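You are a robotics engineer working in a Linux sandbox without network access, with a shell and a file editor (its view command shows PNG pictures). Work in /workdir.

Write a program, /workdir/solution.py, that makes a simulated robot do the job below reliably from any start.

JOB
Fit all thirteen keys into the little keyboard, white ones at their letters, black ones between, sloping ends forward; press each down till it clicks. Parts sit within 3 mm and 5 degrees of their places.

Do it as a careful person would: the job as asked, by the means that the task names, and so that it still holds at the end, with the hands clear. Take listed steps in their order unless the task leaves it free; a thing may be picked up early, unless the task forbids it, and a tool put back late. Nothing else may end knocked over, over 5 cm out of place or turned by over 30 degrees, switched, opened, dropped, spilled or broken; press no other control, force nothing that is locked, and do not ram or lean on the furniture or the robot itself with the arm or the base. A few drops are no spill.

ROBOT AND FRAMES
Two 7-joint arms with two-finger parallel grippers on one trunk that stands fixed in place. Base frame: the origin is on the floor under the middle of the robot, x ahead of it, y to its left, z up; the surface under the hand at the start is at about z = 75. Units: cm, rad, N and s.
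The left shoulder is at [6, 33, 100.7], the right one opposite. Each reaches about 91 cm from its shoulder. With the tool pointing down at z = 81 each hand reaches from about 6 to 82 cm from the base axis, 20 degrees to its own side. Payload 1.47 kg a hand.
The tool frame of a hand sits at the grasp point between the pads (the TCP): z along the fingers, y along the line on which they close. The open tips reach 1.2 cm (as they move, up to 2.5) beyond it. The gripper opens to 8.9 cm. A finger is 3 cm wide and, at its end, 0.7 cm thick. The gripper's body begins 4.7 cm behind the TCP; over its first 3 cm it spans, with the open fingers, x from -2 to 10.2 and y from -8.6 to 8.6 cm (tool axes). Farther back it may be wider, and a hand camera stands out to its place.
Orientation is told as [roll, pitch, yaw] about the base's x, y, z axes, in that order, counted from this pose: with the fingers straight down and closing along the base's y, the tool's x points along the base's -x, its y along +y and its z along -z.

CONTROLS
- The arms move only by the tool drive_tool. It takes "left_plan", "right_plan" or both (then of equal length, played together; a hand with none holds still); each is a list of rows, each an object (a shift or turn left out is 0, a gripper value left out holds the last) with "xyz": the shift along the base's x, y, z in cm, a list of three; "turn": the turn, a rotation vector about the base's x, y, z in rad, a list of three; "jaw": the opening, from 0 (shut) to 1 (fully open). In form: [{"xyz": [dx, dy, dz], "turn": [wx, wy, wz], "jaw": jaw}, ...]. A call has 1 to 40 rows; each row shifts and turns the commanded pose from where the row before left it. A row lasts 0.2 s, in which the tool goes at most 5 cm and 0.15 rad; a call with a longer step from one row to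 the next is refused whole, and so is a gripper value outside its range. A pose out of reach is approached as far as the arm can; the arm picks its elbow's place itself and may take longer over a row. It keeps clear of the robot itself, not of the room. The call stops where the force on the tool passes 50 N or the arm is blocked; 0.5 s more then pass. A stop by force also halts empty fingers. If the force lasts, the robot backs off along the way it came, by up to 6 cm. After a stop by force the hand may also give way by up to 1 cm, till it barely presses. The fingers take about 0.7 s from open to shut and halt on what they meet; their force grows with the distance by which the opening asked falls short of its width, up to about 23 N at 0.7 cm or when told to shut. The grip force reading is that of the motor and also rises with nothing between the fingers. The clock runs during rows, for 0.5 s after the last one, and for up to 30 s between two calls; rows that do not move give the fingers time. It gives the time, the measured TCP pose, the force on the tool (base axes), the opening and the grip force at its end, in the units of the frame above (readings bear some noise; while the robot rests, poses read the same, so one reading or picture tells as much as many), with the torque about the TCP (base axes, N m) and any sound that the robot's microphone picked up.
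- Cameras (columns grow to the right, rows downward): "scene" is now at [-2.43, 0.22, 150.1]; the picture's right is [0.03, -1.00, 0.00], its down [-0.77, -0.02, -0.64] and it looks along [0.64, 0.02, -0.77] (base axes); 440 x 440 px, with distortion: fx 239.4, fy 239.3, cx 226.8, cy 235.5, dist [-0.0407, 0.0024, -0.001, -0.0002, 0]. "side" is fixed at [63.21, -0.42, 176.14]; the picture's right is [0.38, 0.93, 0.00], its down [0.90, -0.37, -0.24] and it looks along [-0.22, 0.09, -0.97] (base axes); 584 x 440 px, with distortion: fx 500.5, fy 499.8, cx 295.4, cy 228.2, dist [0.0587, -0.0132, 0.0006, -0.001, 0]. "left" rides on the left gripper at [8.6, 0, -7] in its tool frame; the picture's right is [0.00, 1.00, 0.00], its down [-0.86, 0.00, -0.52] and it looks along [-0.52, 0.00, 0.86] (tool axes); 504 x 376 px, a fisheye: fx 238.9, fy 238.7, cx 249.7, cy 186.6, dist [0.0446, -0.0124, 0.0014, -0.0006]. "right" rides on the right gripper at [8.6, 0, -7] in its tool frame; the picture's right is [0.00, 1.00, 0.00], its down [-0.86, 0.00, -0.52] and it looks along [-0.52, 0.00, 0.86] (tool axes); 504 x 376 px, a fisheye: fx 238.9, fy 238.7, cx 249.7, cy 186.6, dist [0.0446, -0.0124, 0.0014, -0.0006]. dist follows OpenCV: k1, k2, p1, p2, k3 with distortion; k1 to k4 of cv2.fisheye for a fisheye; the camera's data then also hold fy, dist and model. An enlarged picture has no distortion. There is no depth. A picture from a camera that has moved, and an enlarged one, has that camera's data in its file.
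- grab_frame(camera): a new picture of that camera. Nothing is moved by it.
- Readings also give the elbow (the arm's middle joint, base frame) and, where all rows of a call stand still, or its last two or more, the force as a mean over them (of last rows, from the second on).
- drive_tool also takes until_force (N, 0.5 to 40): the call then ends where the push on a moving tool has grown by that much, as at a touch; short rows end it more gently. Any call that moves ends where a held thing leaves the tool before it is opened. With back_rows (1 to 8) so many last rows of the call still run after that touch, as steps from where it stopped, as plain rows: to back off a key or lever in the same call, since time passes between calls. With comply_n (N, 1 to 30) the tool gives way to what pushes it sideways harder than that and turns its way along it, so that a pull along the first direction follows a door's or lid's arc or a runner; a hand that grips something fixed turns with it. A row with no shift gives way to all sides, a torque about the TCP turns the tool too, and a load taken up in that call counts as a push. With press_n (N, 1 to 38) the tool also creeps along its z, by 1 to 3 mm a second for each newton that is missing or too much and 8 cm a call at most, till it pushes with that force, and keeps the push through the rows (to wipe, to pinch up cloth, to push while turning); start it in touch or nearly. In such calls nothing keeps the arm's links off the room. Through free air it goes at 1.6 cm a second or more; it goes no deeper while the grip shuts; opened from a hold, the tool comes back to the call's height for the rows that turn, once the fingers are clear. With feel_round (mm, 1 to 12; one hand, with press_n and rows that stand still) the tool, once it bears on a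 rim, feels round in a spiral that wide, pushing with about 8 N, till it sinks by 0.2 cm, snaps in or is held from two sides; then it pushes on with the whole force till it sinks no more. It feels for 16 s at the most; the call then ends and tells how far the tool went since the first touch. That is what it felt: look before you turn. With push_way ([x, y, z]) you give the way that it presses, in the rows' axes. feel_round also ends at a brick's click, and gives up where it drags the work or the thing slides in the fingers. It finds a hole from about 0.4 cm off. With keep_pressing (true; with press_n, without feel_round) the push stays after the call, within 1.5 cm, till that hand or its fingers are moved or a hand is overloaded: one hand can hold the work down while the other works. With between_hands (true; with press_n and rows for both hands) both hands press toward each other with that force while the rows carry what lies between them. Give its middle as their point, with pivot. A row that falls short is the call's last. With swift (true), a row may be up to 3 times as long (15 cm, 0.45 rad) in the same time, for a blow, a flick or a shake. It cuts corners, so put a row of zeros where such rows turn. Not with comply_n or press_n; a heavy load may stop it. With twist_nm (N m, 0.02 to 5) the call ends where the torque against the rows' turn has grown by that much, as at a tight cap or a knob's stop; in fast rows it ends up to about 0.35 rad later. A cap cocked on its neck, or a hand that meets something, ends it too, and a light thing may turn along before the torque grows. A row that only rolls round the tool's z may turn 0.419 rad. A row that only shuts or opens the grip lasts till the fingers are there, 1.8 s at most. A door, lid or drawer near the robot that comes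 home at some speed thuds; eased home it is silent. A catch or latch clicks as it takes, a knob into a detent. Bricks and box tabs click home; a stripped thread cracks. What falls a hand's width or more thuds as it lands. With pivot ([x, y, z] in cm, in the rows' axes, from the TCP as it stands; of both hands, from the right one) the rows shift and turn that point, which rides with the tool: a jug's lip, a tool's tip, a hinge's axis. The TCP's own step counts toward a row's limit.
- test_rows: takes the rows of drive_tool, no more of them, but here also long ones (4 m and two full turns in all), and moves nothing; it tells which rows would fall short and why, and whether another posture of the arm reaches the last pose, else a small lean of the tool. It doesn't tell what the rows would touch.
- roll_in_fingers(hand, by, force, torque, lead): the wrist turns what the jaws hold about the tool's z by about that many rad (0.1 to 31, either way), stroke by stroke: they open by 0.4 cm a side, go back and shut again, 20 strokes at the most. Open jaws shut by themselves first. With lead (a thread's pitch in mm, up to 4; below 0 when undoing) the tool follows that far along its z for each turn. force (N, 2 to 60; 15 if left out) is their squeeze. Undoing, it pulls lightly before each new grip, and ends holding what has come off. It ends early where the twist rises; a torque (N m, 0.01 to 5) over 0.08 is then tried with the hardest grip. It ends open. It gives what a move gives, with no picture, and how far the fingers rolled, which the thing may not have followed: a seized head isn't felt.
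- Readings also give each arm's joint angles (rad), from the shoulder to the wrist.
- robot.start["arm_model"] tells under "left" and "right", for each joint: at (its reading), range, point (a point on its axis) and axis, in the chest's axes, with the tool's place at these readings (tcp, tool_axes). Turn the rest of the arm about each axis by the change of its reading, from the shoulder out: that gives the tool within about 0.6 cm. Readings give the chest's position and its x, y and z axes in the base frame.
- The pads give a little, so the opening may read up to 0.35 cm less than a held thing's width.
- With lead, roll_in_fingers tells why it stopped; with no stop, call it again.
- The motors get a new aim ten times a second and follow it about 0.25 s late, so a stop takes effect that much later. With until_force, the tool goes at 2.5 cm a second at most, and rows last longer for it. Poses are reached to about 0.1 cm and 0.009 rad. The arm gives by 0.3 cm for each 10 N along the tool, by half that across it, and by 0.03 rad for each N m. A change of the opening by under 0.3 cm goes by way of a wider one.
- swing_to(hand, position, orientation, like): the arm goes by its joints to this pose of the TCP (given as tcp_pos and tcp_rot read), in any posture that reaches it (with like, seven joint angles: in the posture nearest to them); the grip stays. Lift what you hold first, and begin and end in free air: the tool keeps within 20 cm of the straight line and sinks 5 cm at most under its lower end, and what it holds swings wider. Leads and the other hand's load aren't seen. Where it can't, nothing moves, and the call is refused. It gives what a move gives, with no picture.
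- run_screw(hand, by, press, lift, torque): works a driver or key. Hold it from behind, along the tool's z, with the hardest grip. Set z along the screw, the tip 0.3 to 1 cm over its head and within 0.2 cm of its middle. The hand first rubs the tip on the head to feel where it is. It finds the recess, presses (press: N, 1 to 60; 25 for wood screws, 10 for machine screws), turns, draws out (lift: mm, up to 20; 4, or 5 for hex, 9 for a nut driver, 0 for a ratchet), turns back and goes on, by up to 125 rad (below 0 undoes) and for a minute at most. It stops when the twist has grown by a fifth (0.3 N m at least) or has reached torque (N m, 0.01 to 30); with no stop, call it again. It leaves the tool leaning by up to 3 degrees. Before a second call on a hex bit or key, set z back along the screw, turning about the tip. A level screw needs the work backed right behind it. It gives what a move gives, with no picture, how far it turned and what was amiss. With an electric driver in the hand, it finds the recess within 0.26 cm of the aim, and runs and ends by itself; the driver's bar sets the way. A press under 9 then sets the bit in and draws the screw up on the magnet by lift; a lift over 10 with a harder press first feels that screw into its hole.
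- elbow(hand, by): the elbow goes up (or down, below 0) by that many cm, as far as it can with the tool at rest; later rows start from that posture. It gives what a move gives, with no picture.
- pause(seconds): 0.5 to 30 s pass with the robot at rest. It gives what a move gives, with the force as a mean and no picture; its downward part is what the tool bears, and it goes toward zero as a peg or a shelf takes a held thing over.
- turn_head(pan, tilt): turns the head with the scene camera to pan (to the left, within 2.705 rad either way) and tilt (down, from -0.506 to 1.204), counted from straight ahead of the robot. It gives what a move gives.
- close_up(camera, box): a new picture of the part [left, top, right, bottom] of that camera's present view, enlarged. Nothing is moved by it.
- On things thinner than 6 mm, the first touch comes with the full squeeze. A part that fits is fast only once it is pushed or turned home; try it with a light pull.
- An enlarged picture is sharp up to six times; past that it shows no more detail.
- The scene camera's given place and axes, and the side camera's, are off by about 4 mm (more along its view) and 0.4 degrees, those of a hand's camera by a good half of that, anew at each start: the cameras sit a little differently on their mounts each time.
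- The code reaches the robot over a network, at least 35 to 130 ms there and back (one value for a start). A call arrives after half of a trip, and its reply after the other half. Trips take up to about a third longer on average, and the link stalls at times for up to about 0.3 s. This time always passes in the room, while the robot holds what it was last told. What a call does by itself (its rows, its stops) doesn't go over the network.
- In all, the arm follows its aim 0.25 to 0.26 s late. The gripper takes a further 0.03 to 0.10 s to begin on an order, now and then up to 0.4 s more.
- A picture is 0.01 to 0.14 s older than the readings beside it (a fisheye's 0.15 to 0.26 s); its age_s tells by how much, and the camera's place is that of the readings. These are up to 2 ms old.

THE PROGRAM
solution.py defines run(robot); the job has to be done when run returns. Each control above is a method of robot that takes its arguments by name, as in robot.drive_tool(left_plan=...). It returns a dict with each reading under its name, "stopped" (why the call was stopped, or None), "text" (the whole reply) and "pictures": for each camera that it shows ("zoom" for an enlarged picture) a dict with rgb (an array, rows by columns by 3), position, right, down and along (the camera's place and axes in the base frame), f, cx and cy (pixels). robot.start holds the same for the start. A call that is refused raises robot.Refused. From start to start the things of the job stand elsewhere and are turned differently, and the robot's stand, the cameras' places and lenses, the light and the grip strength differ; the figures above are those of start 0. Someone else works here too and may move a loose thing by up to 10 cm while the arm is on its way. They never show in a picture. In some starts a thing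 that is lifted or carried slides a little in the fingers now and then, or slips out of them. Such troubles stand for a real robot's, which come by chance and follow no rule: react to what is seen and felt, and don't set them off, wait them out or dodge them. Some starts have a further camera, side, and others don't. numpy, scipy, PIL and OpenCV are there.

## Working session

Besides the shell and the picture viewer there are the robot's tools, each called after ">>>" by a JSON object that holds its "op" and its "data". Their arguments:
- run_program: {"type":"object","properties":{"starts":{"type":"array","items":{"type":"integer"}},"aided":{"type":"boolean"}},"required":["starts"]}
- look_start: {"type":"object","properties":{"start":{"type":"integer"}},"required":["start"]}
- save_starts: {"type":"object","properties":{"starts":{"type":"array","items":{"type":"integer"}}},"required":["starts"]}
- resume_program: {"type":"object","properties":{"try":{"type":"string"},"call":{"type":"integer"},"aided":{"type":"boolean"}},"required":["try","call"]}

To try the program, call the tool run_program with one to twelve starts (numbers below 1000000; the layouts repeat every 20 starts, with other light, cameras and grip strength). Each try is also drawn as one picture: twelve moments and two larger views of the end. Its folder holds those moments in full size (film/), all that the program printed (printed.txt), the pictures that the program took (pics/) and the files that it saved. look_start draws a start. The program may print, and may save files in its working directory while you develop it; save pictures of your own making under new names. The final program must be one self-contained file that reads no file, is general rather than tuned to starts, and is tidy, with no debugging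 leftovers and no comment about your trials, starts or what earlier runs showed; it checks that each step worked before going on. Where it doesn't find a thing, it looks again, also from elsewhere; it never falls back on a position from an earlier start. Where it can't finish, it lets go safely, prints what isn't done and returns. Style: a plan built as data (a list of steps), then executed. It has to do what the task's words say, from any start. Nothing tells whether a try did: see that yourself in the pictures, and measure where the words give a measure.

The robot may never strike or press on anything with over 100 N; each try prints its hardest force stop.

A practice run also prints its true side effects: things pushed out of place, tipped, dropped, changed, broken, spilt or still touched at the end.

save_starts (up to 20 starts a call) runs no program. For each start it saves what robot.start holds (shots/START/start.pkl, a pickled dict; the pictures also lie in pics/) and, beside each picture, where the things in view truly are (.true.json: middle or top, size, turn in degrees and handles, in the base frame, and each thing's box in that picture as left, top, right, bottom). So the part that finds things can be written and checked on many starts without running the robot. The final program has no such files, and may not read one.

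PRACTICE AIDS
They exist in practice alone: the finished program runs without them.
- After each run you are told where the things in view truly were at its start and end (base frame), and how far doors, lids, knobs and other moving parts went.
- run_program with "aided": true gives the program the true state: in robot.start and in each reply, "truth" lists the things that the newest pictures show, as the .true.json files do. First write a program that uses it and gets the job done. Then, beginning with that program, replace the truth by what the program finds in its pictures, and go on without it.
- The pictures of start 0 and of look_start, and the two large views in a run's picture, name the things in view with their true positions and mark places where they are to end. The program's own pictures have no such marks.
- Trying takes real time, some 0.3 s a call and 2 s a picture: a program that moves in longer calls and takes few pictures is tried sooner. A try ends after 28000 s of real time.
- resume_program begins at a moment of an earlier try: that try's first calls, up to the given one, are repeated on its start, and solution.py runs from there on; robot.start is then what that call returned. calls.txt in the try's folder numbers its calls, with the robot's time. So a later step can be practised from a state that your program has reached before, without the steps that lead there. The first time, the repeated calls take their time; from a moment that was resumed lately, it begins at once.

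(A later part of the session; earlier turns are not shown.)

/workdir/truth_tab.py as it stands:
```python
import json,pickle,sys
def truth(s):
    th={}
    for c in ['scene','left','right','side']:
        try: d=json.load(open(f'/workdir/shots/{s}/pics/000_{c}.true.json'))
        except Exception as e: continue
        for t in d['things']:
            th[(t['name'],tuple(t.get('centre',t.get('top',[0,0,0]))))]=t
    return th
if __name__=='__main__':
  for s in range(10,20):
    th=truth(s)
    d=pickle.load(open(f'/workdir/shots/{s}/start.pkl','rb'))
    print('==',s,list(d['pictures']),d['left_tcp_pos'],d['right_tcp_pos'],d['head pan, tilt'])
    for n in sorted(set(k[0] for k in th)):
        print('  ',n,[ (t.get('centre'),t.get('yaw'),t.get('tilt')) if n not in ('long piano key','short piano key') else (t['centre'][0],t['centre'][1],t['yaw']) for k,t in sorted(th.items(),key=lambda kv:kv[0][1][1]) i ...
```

```bash
cd /workdir/dev; cat p4_hand.py; cat devhook.py scr1.py scr2.py mk.sh build.sh
```

```text
# ------------------------------------------------------------------------------------------ hands

class Trouble(Exception):
    """A step did not work out."""


HANGING = np.diag([-1.0, 1.0, -1.0, 1.0])        # the tool at roll, pitch and yaw zero
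ALONG_KEY = level(0, 0, 0, np.pi / 2) @ HANGING  # the tool in a key's axes, camera over its front
EASY_REACH, MAX_REACH = 61.8, 63.3               # from the shoulder to the wrist
SIGHT = 0.22                                     # from the tool's z to the middle of the camera's free field
STILL = {'xyz': [0, 0, 0]}


def heading(tool):
    return np.arctan2(-tool[1, 0], -tool[0, 0])


def fingertips(along, height, pitch=0.0):
    """The tool's pose in a key's axes, with the lowest corner of the fingers at a height."""
    return pose((0, along, height + FINGER_WIDTH / 2 * abs(np.sin(pitch))), (pitch, 0, 0)) @ pose((0, 0, TIP)) @ ALONG_KEY


class Grip:
    """A way to hold a key from over one face: so far along it, with the tips so deep below that face.

    The tool leans along the key by `pitch`; its camera is toward the key's front unless `backward`.
    """

    def __init__(self, note, face, along, depth, pitch=0.0, backward=False):
        blocks = KEY_SHAPES[note].blocks
        corners = carry(ROLLS[face], blocks[0] if along < 6.3 else blocks[-1])
        (left, _, _), (right, _, top) = corners.min(0), corners.max(0)
        self.note, self.face, self.along, self.pitch, self.backward = note, face, along, pitch, backward
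        self.width = right - left
        self.tool = (inverse(ROLLS[face]) @ pose(((left + right) / 2, 0, 0)) @ fingertips(along, top - depth, pitch)
                     @ level(0, 0, 0, np.pi * backward))


class Hand:
    def __init__(self, robot, name):
        self.robot, self.name = robot, name
        self.side = 1 if name == 'left' else -1
        self.shoulder = np.array([6, 33 * self.side, 100.7])
        self.read(robot.start)
        self.aim = self.tool                     # where the commands so far should have led
        self.first_view = View(robot.start['pictures'][name])
        self.camera = inverse(self.tool) @ self.first_view.given
        self.mount = np.eye(4)
        self.grip = None                         # on the key in the fingers
        self.hold = self.first_hold = None       # that key's pose in the tool's axes, now and when gripped
        self.clicked = False

    def read(self, reply):
        turn = Rotation.from_euler('xyz', reply[self.name + '_tcp_rot']).as_rotvec()
        self.tool = pose(reply[self.name + '_tcp_pos'], turn) @ HANGING
        self.opening = reply[self.name + '_gripper_width']
        self.force = np.array(reply[self.name + '_wrist_force'])
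        self.joints = np.array(reply[self.name + '_joint angles'])

    def reach(self, tool):
        """How far the wrist, which stands off the tool's axis, must be from the shoulder."""
        x, y, z = carry(inverse(tool), self.shoulder)
        return np.hypot(np.hypot(x, y) - 7.6, z + 24.7)

    def bearing(self, point):
        return np.arctan2(point[1] - self.shoulder[1], point[0] - self.shoulder[0])

    def spin_to(self, target):
        """The turn about the vertical that leads to a pose and keeps the last joint within its range."""
        def twist(tool):
            return self.side * (heading(tool) - self.bearing(tool[:2, 3]))

        now = self.joints[6] + 2.9 + wrapped(twist(self.aim) - self.joints[6] - 2.9)
        options = [wrapped(twist(target)) + turns for turns in (0, 2 * np.pi)]
        then = min((option for option in options if -0.3 <= option <= 6.05), key=lambda option: abs(option - now))
        return self.side * (then - now) + self.bearing(target[:2, 3]) - self.bearing(self.aim[:2, 3])

    def drive(self, rows, **options):
        """Play rows; tells whether they ran to their end."""
        for first in range(0, len(rows), 40):
            reply = self.robot.drive_tool(**{self.name + '_plan': rows[first:first + 40]}, **options)
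            self.read(reply)
            self.clicked |= any(line.startswith('heard') and ('snap' in line or 'click' in line)
                                for line in reply['text'].splitlines())
            if reply['stopped']:
                return False
        return True

    def move(self, target, step=4.0, opening=None, spin=None, **options):
        """Go straight to a pose, by at most `step` cm a row; tells whether the tool got there."""
        shift = target[:3, 3] - self.aim[:3, 3]
        if spin is None:
            spin = wrapped(heading(target) - heading(self.aim))
        tilt = turn_between(self.aim, level(0, 0, 0, -spin) @ target)
        count = max(np.linalg.norm(shift) / step, (abs(spin) + np.linalg.norm(tilt)) / 0.14, 1)
        eased = count > 2 and step > 1
        paces = np.r_[0.5, np.ones(int(count)), 0.5, 0.2] if eased else np.ones(int(np.ceil(count)))
        shares = np.r_[0, np.cumsum(paces)] / paces.sum()
        poses = [level(0, 0, 0, spin * share) @ pose(turn=tilt * share) for share in shares]
        rows = [{'xyz': (shift * share).tolist(), 'turn': turn_between(before, after).tolist()}
                for share, before, after in zip(np.diff(shares), poses, poses[1:])]
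        if opening is not None:
            rows[0]['jaw'] = opening / FULL_OPENING
        finished = self.drive(rows + [STILL], **options)
        miss, twist = self.tool[:3, 3] - target[:3, 3], turn_between(target, self.tool)
        arrived = finished and np.linalg.norm(miss) < 0.5 and np.linalg.norm(twist) < 0.04
        self.aim = self.tool
        if arrived:
            self.aim = pose(turn=0.4 * twist) @ target
            self.aim[:3, 3] = target[:3, 3] + 0.4 * miss
        if self.grip and self.opening < 0.6:
            self.grip = None
            raise Trouble('the key slipped out of the fingers')
        return arrived

    def settle(self, target, tolerance=0.07):
        """Go to a pose nearby and correct what the readings show to be left."""
        for _ in range(3):
            self.move(target, 1.0)
            if (np.abs(self.tool[:3, 3] - target[:3, 3]) < (tolerance, tolerance, 0.12)).all() \
                    and abs(turn_between(self.tool, target)[2]) < 0.007:
                break

    def unwind(self, height):
        """Swing the arm into its plain posture, with the tool at easy reach and at a height."""
        bearing = self.bearing(self.tool[:2, 3])
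        self.move(lifted(self.aim, max(height - self.aim[2, 3], 0)))
        spot = self.shoulder[:2] + 47 * np.array([np.cos(bearing), np.sin(bearing)])
        target = level(*spot, height, heading(self.tool)) @ HANGING
        self.move(target)
        self.read(self.robot.swing_to(hand=self.name, position=target[:3, 3].tolist(), orientation=[0, 0, heading(target)],
                                      like=[-self.side * bearing, 0, 0, 2.0, 0, 1.1, float(self.joints[6])]))
        self.aim = self.tool

    def set_fingers(self, opening):
        self.drive([{'jaw': opening / FULL_OPENING}, STILL])

    def close_on(self, grip, placed):
        """Shut the fingers on a key at a pose; they open again if it is not what they meet."""
        opening = self.opening
        self.set_fingers(0)
        if abs(self.opening - grip.width) > 0.35:
            self.set_fingers(opening)
            raise Trouble('the fingers did not close on the key')
        offset = carry(inverse(placed @ grip.tool), self.tool[:3, 3]) * (1, 0, 1)
        self.grip, self.hold = grip, inverse(grip.tool @ pose(offset))
        self.first_hold = self.hold

    def let_go(self, play):
        self.grip = None
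        self.set_fingers(self.opening + 2 * play)

    def look(self, points=None):
        """A picture from the hand's camera, enlarged on the given points if there are any."""
        if points is None:
            picture = self.robot.grab_frame(camera=self.name)['pictures'][self.name]
        else:
            pixels = self.first_view.project(points, self.tool @ self.camera @ self.mount)
            size = np.array(self.first_view.rgb.shape[1::-1])
            low = np.clip(pixels.min(0) - 16, 0, size - 60)
            high = np.clip(pixels.max(0) + 16, low + 60, size)
            box = [int(value) for value in (*low, *high)]
            picture = self.robot.close_up(camera=self.name, box=box)['pictures']['zoom']
        return View(picture, self.mount, [(gripper_shape(self.opening), self.tool)])

    def viewpoint(self, point, distance, yaw, roll=0.0, pitch=0.0):
        """The tool's pose from which the camera sees a point in the middle of its free field."""
        tool = level(0, 0, 0, yaw) @ pose(turn=(roll, pitch, 0)) @ HANGING
        sight = self.camera[:3, 3] + distance * np.array([-np.sin(SIGHT), 0, np.cos(SIGHT)])
        return pose(point - tool[:3, :3] @ sight) @ tool


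# ---- development hooks (not part of the final program)
import pickle as _pk, time as _tm, sys as _sys, traceback as _tb
np.set_printoptions(precision=2, suppress=True, linewidth=200)
_LOG = open('log.txt', 'w'); _S = {'job': None, 'n': 0, 't': 0, 'calls': 0}
def _log(*a): print(f"[{_S['calls']:3d} {_S['t']:5.1f}]", *a, file=_LOG, flush=True)
def _p6(T): return np.r_[T[:3, 3], 100 * Rotation.from_matrix(T[:3, :3]).as_rotvec()]
def _caller(k=2):
    names = []; f = _sys._getframe(k)
    while f and len(names) < 3:
        if not f.f_code.co_name.startswith(('_', '<')): names.append(f.f_code.co_name)
        f = f.f_back
    return '<'.join(names)
class _Rec:
    def __init__(s, r): s._r = r; s.start = r.start; s.Refused = r.Refused
    def __getattr__(s, name):
        def _call(**kw):
            rep = getattr(s._r, name)(**kw); _S['calls'] += 1
            if 'time' in rep: _S['t'] = rep['time']
            if name in ('grab_frame', 'close_up'):
                j = _S['job']; _S['n'] += 1; h = j.hands.get(kw['camera'])
                st = dict(pic=list(rep['pictures'].values())[0], where=_caller(), keyboard=j.keyboard, seated=set(j.seated), loose=dict(j.loose), board=j.board, hand=kw['camera'])
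                if h: st.update(tool=h.tool, opening=h.opening, mount=h.mount, note=h.grip and h.grip.note, hold=h.hold, first_hold=h.first_hold)
                st['truth'] = rep.get('truth')
                _pk.dump(st, open(f"v{_S['n']:03d}.pkl", 'wb')); _log('  pic', _S['n'], kw.get('box', ''), st['where'])
            elif name == 'test_rows': _log('  test', rep['text'][:200])
            else:
                for h in ('left', 'right'):
                    if h + '_plan' in kw or kw.get('hand') == h:
                        ex = [l[:90] for l in rep['text'].split('\n') if l and not l.startswith(('time', 'left_', 'right_', 'chest', 'head ', 'left joints allow', 'right joints allow'))]
                        _log(' ', h[0], _caller(3), len(kw.get(h + '_plan', [])), rep[h + '_tcp_pos'], rep[h + '_tcp_rot'], 'F', rep[h + '_wrist_force'], 'T', rep[h + '_wrist_torque'], 'w', rep[h + '_gripper_width'], 'q', np.round(rep[h + '_joint angles'], 1)[[0, 1, 2, 6]], *ex)
            return rep
        return _call
_refine, _identify, _init, _run = refine, identify, Job.__init__, run
def refine(views, shape, guess, *a, **k):
    T, s = _refine(views, shape, guess, *a, **k); c = _caller()
    _log('  fit', c, 'body' if len(shape.planes) > 3 else 'key', round(s, 2), _p6(inverse(guess) @ T))
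    return T, s
def identify(views, notes, bar, others):
    r = _identify(views, notes, bar, others)
    _log('  ident', _caller()[:10], _p6(bar)[[0, 1, 5]], [(n, round(float(s), 2), face_up(T)) for n, (s, T) in list(r.items())[:2]], [_p6(bar_of(n, T, 0))[[0, 1, 5]] for n, (s, T) in list(r.items())[:1]])
    return r
_match_creases = match_creases
def match_creases(view, placed):
    c = pose((0, 4.5, 1.7)); T = _match_creases(view, placed); _log('  creases', _caller(), _p6(inverse(placed @ c) @ T @ c)[1:4]); return T
def _truth(job):
    if 'truth' not in job.robot.start: return []
    t = job.robot._r.grab_frame(camera='scene')['truth']; t = t['things'] if isinstance(t, dict) else t; kb = job.keyboard
    def _in(x): p = carry(inverse(kb), x['centre']); return abs(p[0]) < 9 and (abs(p[1] - 7) < .15 and abs(p[2] - 3) < .1 or abs(p[1] - 9.5) < .15 and abs(p[2] - 3.55) < .1) and x['tilt'] < 2
    return [x for x in t if 'centre' in x and 'piano' in x['name'] and not _in(x)]
def _odd(job):
    return [(x['name'][:5], carry(inverse(job.keyboard), x['centre']).round(1).tolist(), x['yaw'], x['tilt']) for x in _truth(job) if x['tilt'] > 1 or x['foot_top_z'][0] > job.floor + 0.3]
def _logged(name, show):
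    f = getattr(Job, name)
    def _w(job, *a):
        _log('>' + name.upper(), *show(job, *a)); r = f(job, *a); _log('<' + name.upper(), r if isinstance(r, (bool, np.bool_)) else ''); return r
    setattr(Job, name, _w)
_logged('retrieve', lambda j, h, bar: (_p6(bar)[[0, 1, 5]], [(x['name'][:5], carry(inverse(bar), x['centre']).round(1).tolist(), round(float(wrapped(2 * (np.radians(x['yaw']) - _p6(bar)[5] / 100)) / 2), 2), x['tilt']) for x in _truth(j) if np.linalg.norm(x['centre'][:2] - bar[:2, 3]) < 6]))
_logged('salvage', lambda j, m: (m, [n for n in NOTES if n not in j.seated and n not in j.loose]))
_logged('turn_over', lambda j, h, n, f: (n, f))
for _n in ('touch', 'grab', 'drag', 'drag_clear'): _logged(_n, lambda *a: ())
_fetch = Job.fetch
def _fetch2(s, note): _log('FETCH', note); return _fetch(s, note)
Job.fetch = _fetch2
def _init2(s, robot): _init(s, robot); _S['job'] = s
Job.__init__ = _init2
def _wrap(action):
    def _w(job, *a):
        _log('STEP', action.__name__)
        try: action(job, *a)
        except (Trouble, job.robot.Refused) as e:
            _log('TROUBLE', e)
            if 'truth' in job.robot.start and job.keyboard is not None: job.robot.pause(seconds=1.0); _log('TRUTH', _odd(job))
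            raise
        if action.__name__ == 'feel_height': _log('floor', job.floor)
        if action.__name__ == 'calibrate': _log('mount', _p6(job.hands[a[0]].mount), 'kb', carry(job.keyboard, (0, 8.5, 0)))
        if action.__name__ == 'take_stock': _log({n: _p6(bar_of(n, T, 0))[[0, 1, 5]].round(1).tolist() for n, T in job.loose.items()})
    _w.__name__ = action.__name__
    return _w
PLAN = [(_wrap(a), *r) for a, *r in PLAN]
def run(robot):
    t = _tm.time()
    try: _run(_Rec(robot))
    except Exception: _tb.print_exc(file=_sys.stdout)
    print('robot time', _S['t'], 'calls', _S['calls'], 'pics', _S['n'], 'real', round(_tm.time() - t), 'cpu', round(_tm.process_time()))

def scramble(job):
    rng = np.random.default_rng(int(abs(job.keyboard[0, 3]) * 1000))
    for kind in (BLACKS, WHITES):
        for note, faces in zip(rng.permutation([n for n in kind if n in job.loose]), ([int(rng.choice([1, 3]))], [int(rng.choice([1, 3])), 2])):
            note = str(note)
            for face in faces:
                hand, pitch = job.choose_hand(note)
                _log('SCRAMBLE', note, face, job.inspect(hand, note, pitch))
                if not job.turn_over(hand, note, face): _log('no room')
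    job.stale = True
def scramble_once(job):
    if not hasattr(job, 'scrambled'): job.scrambled = True; scramble(job)
PLAN.insert(5, (_wrap(scramble_once),))

_insert = Job.insert; _D = {'rng': None, 'done': set()}
def _insert2(job, hand):
    if _D['rng'] is None: _D['rng'] = np.random.default_rng(int(abs(job.keyboard[0, 3]) * 1e5))
    rng, note = _D['rng'], hand.grip.note
    if note in _D['done'] or rng.random() > 0.45: _D['done'].add(note); return _insert(job, hand)
    _D['done'].add(note); now = bar_of(note, hand.tool @ hand.hold, job.floor); goal = bar_of(note, job.keyboard @ seat(note), job.floor)
    u = rng.random(); near = [n for n in job.loose if np.linalg.norm(centre_of(n, job.loose[n]) - hand.shoulder) < 65]
    p = carry(inverse(job.keyboard), now[:3, 3]); side = np.sign(p[0]); yaw = _p6(now)[5] / 100
    if u < 0.2 and near:
        o = str(rng.choice(near)); bar = bar_of(o, job.loose[o], job.floor) @ level(*rng.uniform(-2, 2, 2), 0, rng.normal(0, 0.5)); kind = 'on key'
    elif u < 0.4:
        bar = job.keyboard @ level(side * rng.uniform(11.5, 12.5), np.clip(p[1], 3, 13), 0, rng.normal(0, 0.05)); kind = 'beside'
    else:
        bar = job.keyboard @ level(side * rng.uniform(3, 14), rng.uniform(2, 15), 0, rng.normal(0, 0.6)); kind = 'on keyboard'
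    bar = min((bar, bar @ level(0, 0, 0, np.pi)), key=lambda b: np.linalg.norm(turn_between(now, b)))
    target = lifted(bar @ resting(note, 0), CARRY_Z) @ inverse(hand.hold)
    if hand.reach(target) > EASY_REACH: return _insert(job, hand)
    job.travel(hand, target); _log('DROP', note, kind, carry(inverse(job.keyboard), bar[:3, 3])[:2])
    hand.let_go(0.3)
    raise Trouble('dropped')
Job.insert = _insert2
#!/bin/bash
cd /workdir/dev && ./build.sh && python3 -c "import sol" && cat sol.py devhook.py > ../solution.py && echo built $(wc -l < sol.py)
#!/bin/bash
cd /workdir/dev && cat p[0-9]_*.py > sol.py
```

```bash
cd /workdir/dev; sed -n 1,320p p5_job.py
```

```text
# -------------------------------------------------------------------------------------------- job

ATTEMPTS = 5                                     # at each step of the plan
SURFACE = 75.5                                   # the rough height of the work surface
CARRY_Z = 5.7                                    # above the board: clear of all keys and the keyboard
PEG_FIELD = [(x, y, 2.5) for x in (-9.3, 9.3) for y in (-1.6, 13.4)]
BAR_FIELD = [(x, y, z) for x in (-2.5, 2.5) for y in (-9, 9) for z in (0, 2.5)]


def end_grips(note, face, backward):
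    """Grips near either end of a key; each leaves room for the other hand at the other end."""
    depth, inset = (1.5 if face % 2 == 0 else 0.95, 1.5) if note in BLACKS else (0.95, 2.0)
    return [Grip(note, face, along, depth, 0.0, backward) for along in (inset, length_of(note) - inset)]


def any_grips(note, face):
    """Shallow grips all along a key, from its middle outward."""
    places = sorted(np.arange(0.5, length_of(note), 1.0), key=lambda along: abs(along - length_of(note) / 2))
    return [Grip(note, face, along, 0.8) for along in places]


class Job:
    def __init__(self, robot):
        self.robot = robot
        self.hands = {name: Hand(robot, name) for name in ('left', 'right')}
        self.keyboard = None                     # its pose
        self.board = np.zeros((0, 1, 2), np.float32)    # its outline, as far as it was seen
        self.seated = set()
        self.body = keyboard_shape(self.seated)
        self.loose = {}                          # the poses of the keys that lie about, by note
        self.stale = True                        # whether those need a new survey
        self.views = []                          # those of the last survey, each with its middle
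        self.tried = dict.fromkeys(NOTES, 0)     # how often each key was gone for
        self.upset = False                       # whether the last step ended in trouble

    # ---- getting about

    @property
    def floor(self):
        return SURFACE if self.keyboard is None else self.keyboard[2, 3]

    def other(self, hand):
        return self.hands['right' if hand.name == 'left' else 'left']

    def nearest_hand(self, point):
        return min(self.hands.values(), key=lambda hand: np.linalg.norm(point - hand.shoulder))

    def above(self, tool):
        return lifted(tool, self.floor + CARRY_Z + TIP + 0.3 - tool[2, 3])

    def rise(self, hand):
        """Lift the fingers, and what they hold, clear of everything on the board."""
        lowest = carry(hand.tool, [(0, 0, TIP + 0.8)])[0, 2]
        if hand.grip:
            lowest = carry(hand.tool @ hand.hold, KEY_SHAPES[hand.grip.note].corners)[:, 2].min()
        if lowest < self.floor + CARRY_Z - 0.9:
            hand.move(lifted(hand.aim, self.floor + CARRY_Z - lowest), 1.5)

    def park(self, hand):
        spot = np.array([33, 45 * hand.side, self.floor + 22])
        if np.linalg.norm(hand.tool[:3, 3] - spot) > 5:
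            self.rise(hand)
            target = level(*spot, hand.bearing(spot) + 0.6 * hand.side) @ HANGING
            hand.move(target, 4.8, spin=hand.spin_to(target))

    def travel(self, hand, target, opening=None):
        """Make room, then go to a pose above the board, if need be in a better posture of the arm."""
        if np.linalg.norm(self.other(hand).tool[:2, 3] - target[:2, 3]) < 38:
            self.park(self.other(hand))
        self.rise(hand)
        step = 3.0 if hand.grip else 4.8
        if np.abs(hand.joints[[0, 2]]).max() < 2.9 and hand.move(target, step, opening, hand.spin_to(target)):
            return
        self.park(self.other(hand))
        hand.unwind(self.floor + CARRY_Z + 12)
        if not hand.move(target, step, opening, hand.spin_to(target)):
            raise Trouble('the hand did not get to its place')

    def view_of(self, hand, point, distance, yaw, roll=0.0, pitch=0.0, field=None):
        """Go and look at a point; where that is out of reach, from as near there as the hand gets."""
        target = hand.viewpoint(point, distance, yaw, roll, pitch)
        while hand.reach(target) > EASY_REACH:
            target = pose((*unit(hand.shoulder[:2] - target[:2, 3]), 0)) @ target
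        self.travel(hand, target, 0.0)
        return hand.look(field)

    def overview(self, point, distance=32):
        """A view straight down on a point; the camera turns to the far side where that is hard to reach."""
        hand = self.nearest_hand(point)
        far = hand.reach(hand.viewpoint(point, distance, 0.0, pitch=SIGHT)) > EASY_REACH - 2
        return self.view_of(hand, point, distance, np.pi * far, pitch=SIGHT)

    # ---- the keyboard

    def locate_keyboard(self):
        """Find the keyboard in the first pictures, else from further viewpoints."""
        stations = [np.array([x, y, self.floor]) for x in (48, 62, 34) for y in (-12, 12)]
        first = []
        if self.keyboard is None:
            first = [View(self.robot.start['pictures'][name]) for name in ('scene', 'left', 'right')]
            around, radius = np.array([50, 0, SURFACE]), 32
        else:
            around, radius = carry(self.keyboard, (0, 8.5, 0)), 14
            stations.insert(0, around)
        for view in itertools.chain(first, map(self.overview, stations)):
            score, guess = spot_keyboard(view, self.body, around, radius)
            if score > 0.45 and self.confirm_keyboard(guess):
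                return
        raise Trouble('the keyboard was not found')

    def keyboard_view(self, hand, keyboard, twist, roll=0.0, pitch=0.0):
        centre = carry(keyboard, (0, 6, 2))
        yaw = hand.bearing(centre) + twist * hand.side
        return self.view_of(hand, centre, 20, yaw, roll, pitch, carry(keyboard, PEG_FIELD))

    def confirm_keyboard(self, guess):
        """Measure the keyboard from close by."""
        view = self.keyboard_view(self.nearest_hand(guess[:3, 3]), guess, 0.5, pitch=-0.15)
        _, guess = spot_keyboard(view, self.body, carry(guess, (0, 8.5, 0)), 3)
        doubt = 1.0 if self.keyboard is None else 0.0
        placed, support = refine([view], self.body, guess, (1, 1, doubt, 0, 0, 0.05), (0.6, 0.4, 0.2, 0.1))
        if support > 0.55:
            self.keyboard = placed
        return support > 0.55

    def feel_height(self):
        """Touch a cheek of the keyboard to learn the true height of the board."""
        spots = [self.keyboard @ pose((x, 0, 0)) @ fingertips(7, CHEEK_TOP) for x in (-10.35, 10.35)]
        hand, spot = min(itertools.product(self.hands.values(), spots), key=lambda pair: pair[0].reach(pair[1]))
        self.travel(hand, self.above(spot), 0.0)
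        if hand.move(lifted(spot, -1.2), 0.3, until_force=3) or abs(hand.tool[2, 3] - spot[2, 3]) > 1.0:
            raise Trouble('the keyboard was not felt where it was seen')
        self.keyboard = lifted(self.keyboard, hand.tool[2, 3] - spot[2, 3])

    def calibrate(self, name):
        """Work out from three views of the keyboard how a camera truly sits on its hand."""
        hand = self.hands[name]
        views = [self.keyboard_view(hand, self.keyboard, *stance)
                 for stance in ((2.2, 0, 0), (0.5, -0.35 * hand.side, 0), (0.5, 0, -0.25))]

        def arrange(x, view):
            return view.given @ pose(x[:3], x[3:6]), self.keyboard @ level(*x[6:8], 0, x[8])

        spread = [0.5] * 3 + [0.01] * 3 + [1, 1, 0.02]
        x, support = adjust(views, self.body, arrange, spread, (0.7, 0.5, 0.3, 0.15, 0.1))
        if support < 0.6:
            raise Trouble('the views of the keyboard do not agree')
        hand.mount, self.keyboard = pose(x[:3], x[3:6]), arrange(x, views[0])[1]

    # ---- finding the loose keys

    def scenery(self, without=None):
        return [(self.body, self.keyboard)] + [(KEY_SHAPES[note], placed) for note, placed in self.loose.items()
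                                               if note != without]

    def extend_board(self, view, centre):
        points = [self.board[:, 0], rectangle(self.keyboard, *CASE_OUTLINE), board_points(view, pose(centre))]
        self.board = cv2.convexHull(np.vstack(points).astype(np.float32))

    def locate_board(self):
        centre = carry(self.keyboard, (0, 8.5, 0))
        self.park(self.other(self.nearest_hand(centre)))
        self.extend_board(self.overview(centre), centre)

    def bars_in(self, view, centre, height, known, margin):
        """The unexplained bars at a height round a point, on the board or within a margin of it."""
        return [(clearness, lifted(bar, -height)) for clearness, bar in spot_bars(view, lifted(pose(centre), height), 28, known)
                if depth_inside(self.board, bar[:2, 3]) > -margin]

    def sight_keys(self, centre, notes, margin, found):
        """Look closer at each bar round a point; returns `found` with the keys among them added."""
        def likeliest(fits):
            note, (score, placed) = next(iter(fits.items()))
            return score, KEY_SHAPES[note], placed

        view, tried = self.overview(centre), [rectangle(self.keyboard, *CASE_OUTLINE)]
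        self.extend_board(view, centre)
        self.views.append((view, centre))
        while True:
            known = [(self.body, self.keyboard)] + [fit[1:] for fit in map(likeliest, found) if fit[0] > SURE_SCORE]
            bar = next((bar for _, bar in self.bars_in(view, centre, 1.7, known, margin)
                        if all(depth_inside(area, bar[:2, 3]) < 0 for area in tried)), None)
            if bar is None:
                break
            tried.append(rectangle(bar, -1.5, 1.5, -5, 5))
            fits = identify([self.nearest_hand(centre).look(carry(bar, BAR_FIELD))], notes, bar, known)
            found = found + [fits] * bool(fits)
        kept, areas = [], tried[:1]
        for fits in sorted(found, key=lambda fits: -likeliest(fits)[0]):
            _, shape, placed = likeliest(fits)
            blocks = [footprint(block, placed) for block in shape.blocks]
            if sum(overlap(block, area) for block in blocks for area in areas) < 1.2:
                kept.append(fits)
                areas += blocks
        return kept

    def survey(self):
        """Find and name the loose keys; tells whether that is settled, or a stray one was moved instead."""
        notes = [note for note in NOTES if note not in self.seated]
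        rounds = [(0, [(0.53, 0.25), (0.53, 0.75)]), (3, [(0.7, 0.9), (0.7, 0.5), (0.7, 0.1)]),
                  (12, [(0.2, 0.1), (0.2, 0.5), (0.2, 0.9)])]
        found, self.views = [], []
        for margin, stations in rounds:
            for station in stations:
                low, high = self.board.min(0)[0], self.board.max(0)[0]
                found = self.sight_keys(np.r_[low + (high - low) * station, self.floor], notes, margin, found)
            merits = np.array([[self.merit(note, *fits[note]) if note in fits else 0 for note in notes] for fits in found])
            pairs = zip(*linear_sum_assignment(merits.reshape(-1, len(notes)), maximize=True))
            self.loose = {notes[j]: found[i][notes[j]][1] for i, j in pairs if merits[i, j] > 0}
            if len(self.loose) == len(notes):
                break
            if self.salvage(margin):
                return False
        return True

    def take_stock(self):
        """Survey the board, and again each time that a key had to be moved for it."""
        for _ in range(5):
            if self.survey():
                break
        self.stale = False

    def merit(self, note, score, placed):
        """A key's score; black keys are all alike, so the way to their seat settles which goes where."""
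        return score - 2e-5 * self.way_to_seat(note, placed) ** 2 * (note in BLACKS)

    def way_to_seat(self, note, placed):
        return np.linalg.norm(centre_of(note, placed) - centre_of(note, self.keyboard @ seat(note)))

    def inspect(self, hand, note, pitch):
        """Look at a loose key from close by; tells whether it is that key and lies as it was thought to."""
        placed = self.loose[note]
        bar, face = bar_of(note, placed, self.floor), face_up(placed)
        field = carry(bar, np.multiply(BAR_FIELD, (1, 0.7 if note in BLACKS else 1, 1)))
        if face and note in WHITES:
            over = lifted(self.above(bar @ ALONG_KEY), 4)
            stances = [(over @ pose((0, aside, 0)), 0.0) for aside in (-11, 11)]
        else:
            grip = self.seat_grips(note, pitch)[0]
            stances = [(self.above(bar @ resting(note, 0) @ grip.tool), grip.width + 2.2)]
        views = []
        for target, opening in stances:
            self.travel(hand, target, opening)
            views.append(hand.look(field))
        fits = identify(views, [other for other in NOTES if other not in self.seated], bar, self.scenery(note))
        seen = note if note in BLACKS and note in fits else next(iter(fits), None)
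        if seen is None or (seen in WHITES) != (note in WHITES):
            raise Trouble('the key is not where it was')
        self.loose[note] = self.loose.get(seen)
        self.loose[seen] = fits[seen][1]
        if self.loose[note] is None:
            del self.loose[note]
        return (seen == note and np.linalg.norm(turn_between(placed, self.loose[note])) < 0.3
                and np.linalg.norm(centre_of(note, self.loose[note]) - centre_of(note, placed)) < 1.5)

    # ---- handling the loose keys

    def seat_grips(self, note, pitch):
        """The grips with which a key can be set in, the best first; shallow where a finger meets a neighbour."""
        if note in BLACKS:
            return [Grip(note, 0, along, 1.75, pitch) for along in (4.5, 3.5, 5.5)]
        index = NOTES.index(note)
        depths = (0.62,) if set(NOTES[max(index - 1, 0):index + 2]) & self.seated else (1.15, 0.62)
        return [Grip(note, 0, along, depth, pitch) for depth in depths for along in (8.3, 9.5, 10.7, 7.0)]

    def choose_hand(self, note):
        """The hand that reaches the key and, if any does, its seat, with the least lean that this takes."""
        def cost(option):
            hand, pitch = option
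            near, far = (hand.reach(self.above(placed @ self.seat_grips(note, pitch)[0].tool))
                         for placed in (upright, self.keyboard @ seat(note)))
            return near > MAX_REACH, far > MAX_REACH, max(near, far * (far <= MAX_REACH), EASY_REACH) + 4 * abs(pitch), near

        upright = bar_of(note, self.loose[note], self.floor) @ resting(note, 0)
        if face_up(self.loose[note]):
            return self.nearest_hand(upright[:3, 3]), 0.0
        return min(itertools.product(self.hands.values(), (0, 0.12, -0.12, 0.25, -0.25)), key=cost)

    def pick(self, hand, grips):
        """Take a key with the first grip that has room for the fingers; tells whether any has."""
        note = grips[0].note
        placed = self.loose[note]
        for grip, play in itertools.product(grips, (0.6, 0.3, 0.15)):
            target, opening = placed @ grip.tool, grip.width + 2 * play
            if hand.reach(self.above(target)) <= MAX_REACH and not collides(gripper_shape(opening), target, self.scenery(note)):
                break
        else:
            return False
        if np.linalg.norm((self.above(target) - hand.tool)[:3]) > 2:
            self.travel(hand, self.above(target), opening)
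        hand.move(lifted(target, self.floor + 3.6 + TIP - target[2, 3]), 1.0, opening)
        if not any(hand.move(target, 0.4, until_force=6) for _ in range(2)):
            raise Trouble('the fingers met something on the way down')
        if abs(hand.tool[2, 3] - target[2, 3]) > 0.08:
            hand.move(target, 0.4)
        hand.close_on(grip, placed)
        del self.loose[note]
        return True

    def free_spot(self, hand, shared):
        """The nearest place on the board with room for the held key; in reach of both hands if `shared`."""
        note, grip = hand.grip.note, hand.grip
        low, high = self.board.min(0)[0], self.board.max(0)[0]
        obstacles = [footprint(shape.corners, placed) for shape, placed in self.scenery()]
        rest, half = resting(note, grip.face), length_of(note) / 2
        bars = [level(x, y, self.floor, yaw) for yaw in np.arange(4) * np.pi / 2
                for x in np.arange(low[0], high[0], 1.5) for y in np.arange(low[1], high[1], 1.5)]
        bars.sort(key=lambda bar: np.linalg.norm((bar @ rest @ grip.tool - hand.tool)[:2, 3])
                  + 5 * abs(wrapped(heading(bar @ rest @ grip.tool) - heading(hand.tool))))
        for hands in [[hand, self.other(hand)]] * shared + [[hand]]:
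            for bar in bars:
                if all(user.reach(self.above(bar @ rest @ grip.tool)) < EASY_REACH for user in hands) \
                        and min(depth_inside(self.board, corner) for corner in rectangle(bar, -1.5, 1.5, -half, half)) > 1 \
                        and not any(overlap(rectangle(bar, -4, 4, -half - 1, half + 1), area) for area in obstacles):
                    return bar @ rest
        raise Trouble('there is no free place on the board')

    def set_down(self, hand, shared=False):
```

```bash
cd /workdir/dev; sed -n 321,620p p5_job.py
```

```text
        """Lay the held key on a free part of the board."""
        note, spot = hand.grip.note, self.free_spot(hand, shared)
        target = spot @ inverse(hand.hold)
        self.travel(hand, lifted(target, CARRY_Z))
        hand.move(lifted(target, 1.5), 1.5, until_force=3)
        hand.move(lifted(target, self.floor + TIP - target[2, 3]), 0.2, until_force=2.5)
        hand.let_go(0.5)
        self.loose[note] = spot

    def turn_over(self, giver, note, face):
        """Roll a key by a quarter turn, to a face, by passing it to the other hand; tells whether it could be taken."""
        taker, lying = self.other(giver), face_up(self.loose[note])
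        stance = pose(turn=(-giver.side * np.pi / 4, 0, 0)) @ level(0, 0, 0, np.pi) @ HANGING
        backward = (stance @ inverse(end_grips(note, lying, False)[0].tool) @ end_grips(note, face, False)[0].tool)[2, 2] > 0
        if not self.pick(giver, end_grips(note, lying, backward)):
            return False
        grip = max(end_grips(note, face, backward), key=lambda grip: abs(grip.along - giver.grip.along))
        key, point = stance @ giver.hold, centre_of(note, self.free_spot(giver, True)) + (0, 0, 9)
        key = pose(point - centre_of(note, key)) @ key
        self.park(taker)
        self.travel(giver, key @ inverse(giver.hold))
        target = key @ grip.tool
        if not (taker.move(target @ pose((0, 0, -12)), 4.8, grip.width + 1.6, taker.spin_to(target))
                and taker.move(target @ pose((0, 0, -4)), 2.0)
                and any(taker.move(target, 0.4, until_force=5) for _ in range(2))):
            taker.move(taker.aim @ pose((0, 0, -12)), 2.0)
            raise Trouble('the other hand did not get to the key')
        try:
            taker.close_on(grip, key)
            giver.let_go(0.8)
        finally:
            empty = giver if taker.grip else taker
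            empty.move(empty.aim @ pose((0, 0, -12)), 2.0)
            self.park(empty)
        self.set_down(taker)
        return True

    def touch(self, hand, bar, things):
        """Feel with the shut fingertips for something at a bar that stands above the known things."""
        below = height_under(rectangle(bar, -0.8, 0.8, -1.7, 1.7), things, self.floor)
        tips = min((bar @ level(0, 0, 0, yaw) @ fingertips(0, 0) for yaw in (0, np.pi)), key=lambda tips: abs(hand.spin_to(tips)))
        self.travel(hand, lifted(tips, 9), 0.0)
        hand.move(lifted(tips, min(below - self.floor + 4.5, 8)), 0.4, until_force=2.5)
        return not any(hand.move(lifted(tips, below - self.floor + 0.4), 0.15, until_force=2) for _ in range(2))

    def drag(self, hand, bar, length, things):
        """Slide the key under the fingertips toward more open board."""
        def crowding(shift):
            room, track = (rectangle(bar @ pose((*shift, 0)), -half, half, -length / 2, length / 2) for half in (3, 0.4))
            return (sum(overlap(room, area) + 10 * overlap(track, area) for area in areas)
                    - 2 * overlap(room, self.board) + 0.1 * np.hypot(*shift))

        areas = [footprint(shape.corners, placed) for shape, placed in things]
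        shift = min([(2.5, 0), (-2.5, 0), (0, 5), (0, -5)], key=crowding)
        hand.move(pose(bar[:3, :2] @ shift) @ hand.aim, 0.25, press_n=4)
        self.stale = True

    def drag_clear(self, hand, note):
        """Make room beside a key that lies too close to something to be gripped."""
        bar, things = bar_of(note, self.loose[note], self.floor), self.scenery(note)
        top = height_under(rectangle(bar, -1.2, 1.2, -1, 1), [(KEY_SHAPES[note], self.loose[note])], self.floor)
        for along, aside in itertools.product((0, 2, -2, 3.5, -3.5), (0, 0.4, -0.4)):
            spot = bar @ pose((aside, along, 0))
            if not collides(gripper_shape(0.2), spot @ fingertips(0, top - self.floor - 0.1), things) \
                    and self.touch(hand, spot, things):
                return self.drag(hand, bar, length_of(note), things)
        raise Trouble('there is no room for the fingers beside the key')

    def grab(self, hand, bar):
        """Grip what the fingertips have just touched; tells whether something like a key came up with them."""
        touched, things = hand.tool, self.scenery()
        top = touched[2, 3] - TIP
        for opening in (4.2, 3.2, 2.2):
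            half = opening / 2 + FINGER_THICKNESS
            depth = min(top - 0.1 - height_under(rectangle(bar, -half, half, -1.6, 1.6), things, self.floor), 1.0)
            if depth > 0.45:
                break
        else:
            return False
        hand.move(lifted(touched, 1.0), 1.0)
        hand.set_fingers(opening)
        any(hand.move(lifted(touched, -depth), 0.2, until_force=3) for _ in range(2))
        if hand.tool[2, 3] < touched[2, 3] - 0.35:
            hand.set_fingers(0)
            if 0.8 < hand.opening < 3.3 and hand.move(lifted(hand.aim, 1.2), 0.2, until_force=5) and hand.opening > 0.8:
                hand.grip = Grip(WHITES[-1], 0, 7, 1.0)
                hand.hold = inverse(hand.tool) @ lifted(hand.tool @ inverse(hand.grip.tool), self.floor + 2.0 + TIP - hand.tool[2, 3])
                return True
            hand.let_go(0.4)
        return False

    def salvage(self, margin):
        """Look for a key that lies on or against something, and move it to the open board; tells whether one was."""
        bars = sorted((bar for view, centre in self.views for bar in self.bars_in(view, centre, 3, self.scenery(), margin + 2)),
                      key=lambda bar: -bar[0])
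        tried = []
        for clearness, bar in bars:
            if clearness < (0.45 if margin == 0 else 0.35) or len(tried) == 4:
                break
            if any(depth_inside(area, bar[:2, 3]) > 0 for area in tried):
                continue
            tried.append(rectangle(bar, -2, 2, -6, 6))
            for _ in range(2):
                point = lifted(bar, 3)[:3, 3]
                near = [lifted(seen, -3) for _, seen in spot_bars(self.overview(point, 22), pose(point), 12, self.scenery())
                        if depth_inside(tried[-1], seen[:2, 3]) > -1]
                if not near or np.linalg.norm((bar - near[0])[:2, 3]) < 2:
                    break
                bar = near[0]
            if near and self.retrieve(self.nearest_hand(point), near[0]):
                return True
        return False

    def retrieve(self, hand, bar):
        """Take a key at a bar by feel and lay it down, else drag it; tells whether anything is there."""
        felt = None
        for along in (0, 2.5, -2.5):
            spot = bar @ pose((0, along, 0))
            if self.touch(hand, spot, self.scenery()):
                felt = felt if felt is not None else spot
                if self.grab(hand, spot):
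                    self.set_down(hand)
                    return True
        if felt is not None and self.touch(hand, felt, self.scenery()):
            self.drag(hand, bar, 12, self.scenery())
        return felt is not None

    def fetch(self, note):
        """Get a key into a hand that can set it in; first stand it upright, in the open and within reach."""
        for _ in range(10):
            if self.stale or note not in self.loose:
                self.take_stock()
            if note not in self.loose:
                raise Trouble('the key was not found')
            hand, pitch = self.choose_hand(note)
            if not self.inspect(hand, note, pitch):
                continue
            face = face_up(self.loose[note])
            if face and self.turn_over(hand, note, 1 if face == 2 else 0):
                continue
            if not face and self.pick(hand, self.seat_grips(note, pitch)):
                if hand.reach(self.over_seat(hand, CARRY_Z)) <= MAX_REACH:
                    return hand
                self.set_down(hand, shared=True)
            elif self.pick(hand, any_grips(note, face)):
                self.set_down(hand)
            else:
                self.drag_clear(hand, note)
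        raise Trouble('no hand gets the key to its seat')

    # ---- fitting

    def measure_both(self, hand):
        """Measure the keyboard and the held key in the same pictures."""
        shape, key = KEY_SHAPES[hand.grip.note], hand.tool @ hand.hold
        views = [hand.look(), hand.look(carry(key, shape.corners + 1.2 * np.sign(shape.corners - middle_of(shape))))]
        keyboard, support = refine(views, self.body, self.keyboard, (0.5, 0.5, 0.03, 0, 0, 0.03),
                                   (0.5, 0.25, 0.12, 0.08), [(shape, key)])
        if support < 0.55:
            raise Trouble('the keyboard is not where it was')
        self.keyboard = keyboard
        if hand.grip.note in WHITES:
            spread, reaches = (0.05, 0.4, 0.2, 0.04, 0.005, 0.008), (0.5, 0.25, 0.12, 0.08)
        else:
            key = match_creases(views[1], hand.tool @ hand.first_hold)
            spread, reaches = (0.05, 0, 0, 0, 0.01, 0.006), (0.25, 0.12, 0.08)
        key, support = refine(views, shape, key, spread, reaches, [(self.body, keyboard)])
        if support > 0.5:
            hand.hold = inverse(hand.tool) @ key

    def over_seat(self, hand, height, shift=(0, 0)):
        """The tool's pose that holds the key's base at a height over its seat."""
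        return self.keyboard @ pose((*shift, height - SEAT_Z)) @ seat(hand.grip.note) @ inverse(hand.hold)

    def key_height(self, hand):
        return carry(inverse(self.keyboard) @ hand.tool @ hand.hold, middle_of(KEY_SHAPES[hand.grip.note]) * (1, 1, 0))[2]

    def bring_over_pegs(self, hand, shift):
        """Measure, and hold the key just over its pegs or its slot; tells whether it got there untouched."""
        note = hand.grip.note
        self.travel(hand, self.over_seat(hand, *((CARRY_Z,) if note in WHITES else (CARRY_Z + 0.5, (0, -1.3)))))
        self.measure_both(hand)
        if note in BLACKS:
            hand.move(self.over_seat(hand, HOUSING_TOP + 0.6, shift), 1.0)
            hand.settle(self.over_seat(hand, HOUSING_TOP + 0.15, shift))
            return True
        index = WHITES.index(note)
        left, right = (bool(self.seated & set(side)) for side in (WHITES[:index][-1:], WHITES[index + 1:][:1]))
        clear = (shift[0] + 0.2 * (left - right), shift[1] - 0.1)
        hand.move(self.over_seat(hand, HOUSING_TOP + 0.5, clear), 1.0)
        if left and right:
            hand.settle(self.over_seat(hand, HOUSING_TOP + 0.15, clear))
        if not any(hand.move(self.over_seat(hand, PEG_TOP + 0.3, clear), 0.25, until_force=3.5) for _ in range(2)):
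            return False
        hand.settle(self.over_seat(hand, PEG_TOP + 0.2, shift))
        return True

    def insert(self, hand):
        """Lower the held key onto its pegs; where it meets an edge, measure again and try a little aside."""
        goal, deep_enough = (2.75, 3.0) if hand.grip.note in WHITES else (2.6, 3.35)
        for shift in ((0, 0), (0, 0), (0, 0.18), (0, -0.18), (0.1, 0), (-0.1, 0), (0, 0.35), (0, -0.35)):
            for _ in range(3 * self.bring_over_pegs(hand, shift)):
                before = self.key_height(hand)
                hand.move(self.over_seat(hand, goal, shift), 0.15, until_force=4)
                if self.key_height(hand) < deep_enough:
                    return
                if self.key_height(hand) > before - 0.1:
                    break
        raise Trouble('the key does not go onto its pegs')

    def press(self, hand, note, pitch):
        """Press a key that stands on its pegs down with the shut fingertips, till it clicks and is level."""
        top, middle, span = (2.9, 4.525, 2.5) if note in BLACKS else (1.8, 7.4, 3.0)
        for along, force in ((0, 12), (0, 18), (span, 15), (-span, 15), (0, 22)):
            touch = self.keyboard @ seat(note) @ fingertips(middle + along, top, pitch)
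            hand.move(lifted(hand.aim, touch[2, 3] + 1.6 - hand.aim[2, 3]), 1.0)
            hand.move(lifted(touch, 1.5), 1.0, 0.0)
            hand.move(lifted(touch, -2.2), 0.25, until_force=force)
            if abs(hand.tool[2, 3] - touch[2, 3]) < 0.25 and (hand.clicked or force == 22):
                self.seated.add(note)
                self.body = keyboard_shape(self.seated)
                return
        raise Trouble('the key did not click')

    def fit_next(self, notes):
        """Fit the one of these keys that lies nearest, so that none is carried over another."""
        def order(note):
            way = -depth_inside(case, centre_of(note, self.loose[note])) if note in self.loose else np.inf
            return self.tried[note] // 2, way

        if self.stale:
            self.take_stock()
        case = rectangle(self.keyboard, *CASE_OUTLINE)
        note = min((note for note in notes if note not in self.seated), key=order)
        self.tried[note] += 1
        hand = self.fetch(note)
        hand.clicked, pitch = False, hand.grip.pitch
        self.insert(hand)
        hand.let_go(0.3)
        self.press(hand, note, pitch)

    # ---- steps and trouble

    def recover(self):
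        """After trouble: put down what is held and look afresh."""
        self.stale = True
        for hand in self.hands.values():
            if hand.grip:
                self.set_down(hand)
        if self.keyboard is not None:
            self.locate_keyboard()
        self.upset = False

    def attempt(self, action, *arguments):
        """Do a step of the plan, again after trouble; tells whether it worked."""
        for _ in range(ATTEMPTS):
            try:
                if self.upset:
                    self.recover()
                action(self, *arguments)
                return True
            except (Trouble, self.robot.Refused) as trouble:
                print(f'{action.__name__}: {trouble}')
                self.upset = True
        return False

    def withdraw(self):
        """Leave the hands empty and clear of the work."""
        for hand in self.hands.values():
            with contextlib.suppress(Trouble, self.robot.Refused):
                if hand.grip:
                    self.set_down(hand)
            with contextlib.suppress(Trouble, self.robot.Refused):
                if hand.grip:
                    hand.move(lifted(hand.aim, self.floor - hand.aim[2, 3]), 0.3, until_force=2.5)
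                    hand.let_go(0.5)
                self.park(hand)


PLAN = [(Job.locate_keyboard,), (Job.feel_height,), (Job.calibrate, 'right'), (Job.calibrate, 'left'),
        (Job.locate_board,), (Job.take_stock,), *[(Job.fit_next, WHITES)] * len(WHITES), *[(Job.fit_next, BLACKS)] * len(BLACKS)]


def run(robot):
    job = Job(robot)
    for step in PLAN:
        if not job.attempt(*step):
            break
    job.withdraw()
    missing = [note for note in NOTES if note not in job.seated]
    print('Not fitted: ' + ', '.join(missing) if missing else 'All thirteen keys are in and have clicked.')
```

```bash
cd /workdir/dev; cat ev.py lg.py tl.py ed.py; ls ../ ; ls ../runs 2>/dev/null | tail -30; df -h /workdir | tail -1
```

```text
import sys,re
# ev.py run [from to]: events only
a,b=(int(sys.argv[2]),int(sys.argv[3])) if len(sys.argv)>2 else (0,10**9); last=None; out=[]
for l in open('/workdir/runs/'+sys.argv[1]+'/log.txt'):
    m=re.match(r'\[\s*(\d+)\s+([\d.]+)\] (.*)',l)
    if not m or not a<=int(m.group(1))<=b: continue
    t=re.sub(r'  +',' ',m.group(3).replace('np.float64','').replace('array','').replace(', ',' ').replace("'",''))
    if re.match(r'FETCH|TROUBLE|TRUTH \[\(|DROP|>(RETR|SALV|TURN|DRAG)|<(TOUCH|GRAB|TURN_OVER False)| ident inspect',t):
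        t=t.replace('TROUBLE','!').replace(' ident inspect<fe','insp').replace('>RETRIEVE','RETR').replace('>SALVAGE','SALV')
        if t.startswith('insp'): t='insp '+re.sub(r'\[([^\]]*)\]',lambda m:m.group(0),t[5:]).split('] [(',1)[-1].split(')')[0] if '[(' in t else 'insp none'
        out.append((m.group(1)+':' if re.match(r'FETCH|!|DROP|RETR|SALV',t) else '')+t[:150])
print(' | '.join(out))
import sys,re
# lg.py run [from to] : compact log
f='/workdir/runs/'+sys.argv[1]+'/log.txt'; a=int(sys.argv[2]) if len(sys.argv)>2 else None
for l in open(f):
    m=re.match(r'\[\s*(\d+)',l)
    if not m: continue
    n=int(m.group(1))
    l=l.rstrip().replace('the force on the tool changed by as much as w','FORCE').replace('the force on the tool changed by as','FORCE')
    l=re.sub(r' T \[[^\]]*\]','',l); l=re.sub(r'\((left|right) hand\)','',l); l=re.sub(r'np.float64','',l); l=l.replace(', ',' '); l=re.sub(r'  +',' ',l)
    if a is None:
        if re.search(r'FETCH|TROUBLE|TRUTH|[<>][A-Z]{4}|DROP|key 0\.|key 1\.|creases.*measure|mount|reach|left the|leaves|thud',l): print(l.replace('measure_both<insert<fit','')[:170])
    elif a<=n<=int(sys.argv[3]): print(l[:230])
import sys,pickle,time,glob; sys.path.insert(0,'/workdir'); sys.path.insert(0,'/workdir/dev')
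from sol import *
import sol
from truth_tab import truth
np.set_printoptions(precision=3,suppress=True,linewidth=200)
def load(f): return pickle.load(open(f,'rb'))
def tcp(r,h):
    T=np.eye(4); T[:3,:3]=Rotation.from_euler('xyz',r[h+'_tcp_rot']).as_matrix()@np.diag([-1.,1,-1]); T[:3,3]=r[h+'_tcp_pos']; return T
def mk(f,h='right',mount=np.eye(4)):
    p,r=load(f)[:2]
    return View(p,mount,[(gripper_shape(r[h+'_gripper_width']),tcp(r,h))] if r and h+'_tcp_pos' in r else [])
def p6(T): return np.r_[T[:3,3],Rotation.from_matrix(T[:3,:3]).as_rotvec()]
def overlay(v,items,others=(),sc=2,gamma=0.6,reach=0.1):
    im=cv2.resize((255*(v.rgb/255.)**gamma).astype(np.uint8),None,fx=sc,fy=sc,interpolation=cv2.INTER_CUBIC)
    for i,(shape,T) in enumerate(items):
        oth=list(others)+[it for j,it in enumerate(items) if j!=i]
        ch=v.outline(shape,T,oth,v.camera)
        if not len(ch): continue
        px=v.project(carry(T,shape.edges[ch,0])); f,n,c=v.find_edges(shape,ch,T,v.camera,reach)
        ok=(c>MIN_EDGE)&(np.abs(((px-f)*n).sum(1))<1.2)
        for u,o,cc in zip(px,ok,c): cv2.circle(im,tuple(np.round(((u+.5)*sc-.5)*8).astype(int)),8,(0,255,0) if o else (255,0,0) if cc>MIN_EDGE else (0,128,255),-1,cv2.LINE_AA,3)
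    return im
def save(ims,cols,out='/workdir/view/a.png'):
    h=max(i.shape[0] for i in ims); w=max(i.shape[1] for i in ims); rows=(len(ims)+cols-1)//cols
    W=np.zeros((h*rows,w*cols,3),np.uint8)
    for k,i in enumerate(ims): W[(k//cols)*h:(k//cols)*h+i.shape[0],(k%cols)*w:(k%cols)*w+i.shape[1]]=i
    cv2.imwrite(out,W[...,::-1])
def V(run,n):
    d=load(f'/workdir/runs/{run}/v{n:03d}.pkl') if '/' not in run else load(f'{run}/v{n:03d}.pkl')
    v=View(d['pic'],d.get('mount',np.eye(4)),[(gripper_shape(d['opening']),d['tool'])] if 'tool' in d else [])
    return v,d
def bright(v,g=0.5): return (255*(v.rgb/255.)**g).astype(np.uint8)
def sub(p,pairs):
    s=open(p).read()
    for a,b in pairs:
        if isinstance(a,tuple):
            assert s.count(a[0])==1,(p,a[0],s.count(a[0]))
            i=s.index(a[0]); j=s.index(a[1],i) if a[1] else len(s); s=s[:i]+b+s[j:]
        else:
            assert s.count(a)==1,(p,a,s.count(a)); s=s.replace(a,b)
    open(p,'w').write(s)
ba1.py
dev
edge0.py
explib.py
fitb.py
fitkb.py
fitkb2.py
fitunder.py
fitw.py
fix0.npy
geo.py
kin.py
letters.py
mont.py
pics
runs
shots
solution.py
start0
sweep.py
truth_tab.py
view
004_start0
005_start0
006_start0
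007_start1
007_start2
007_start3
007_start5
008_start24
008_start25
008_start26
008_start27
008_start28
008_start29
008_start31
008_start32
008_start33
008_start35
008_start37
008_start39
009_start25
010_start40
010_start46
011_start59
011_start60
012_start61
012_start62
012_start64
012_start65
012_start71
012_start76
/dev/vda        252G  7.8G   74G  10% /
```

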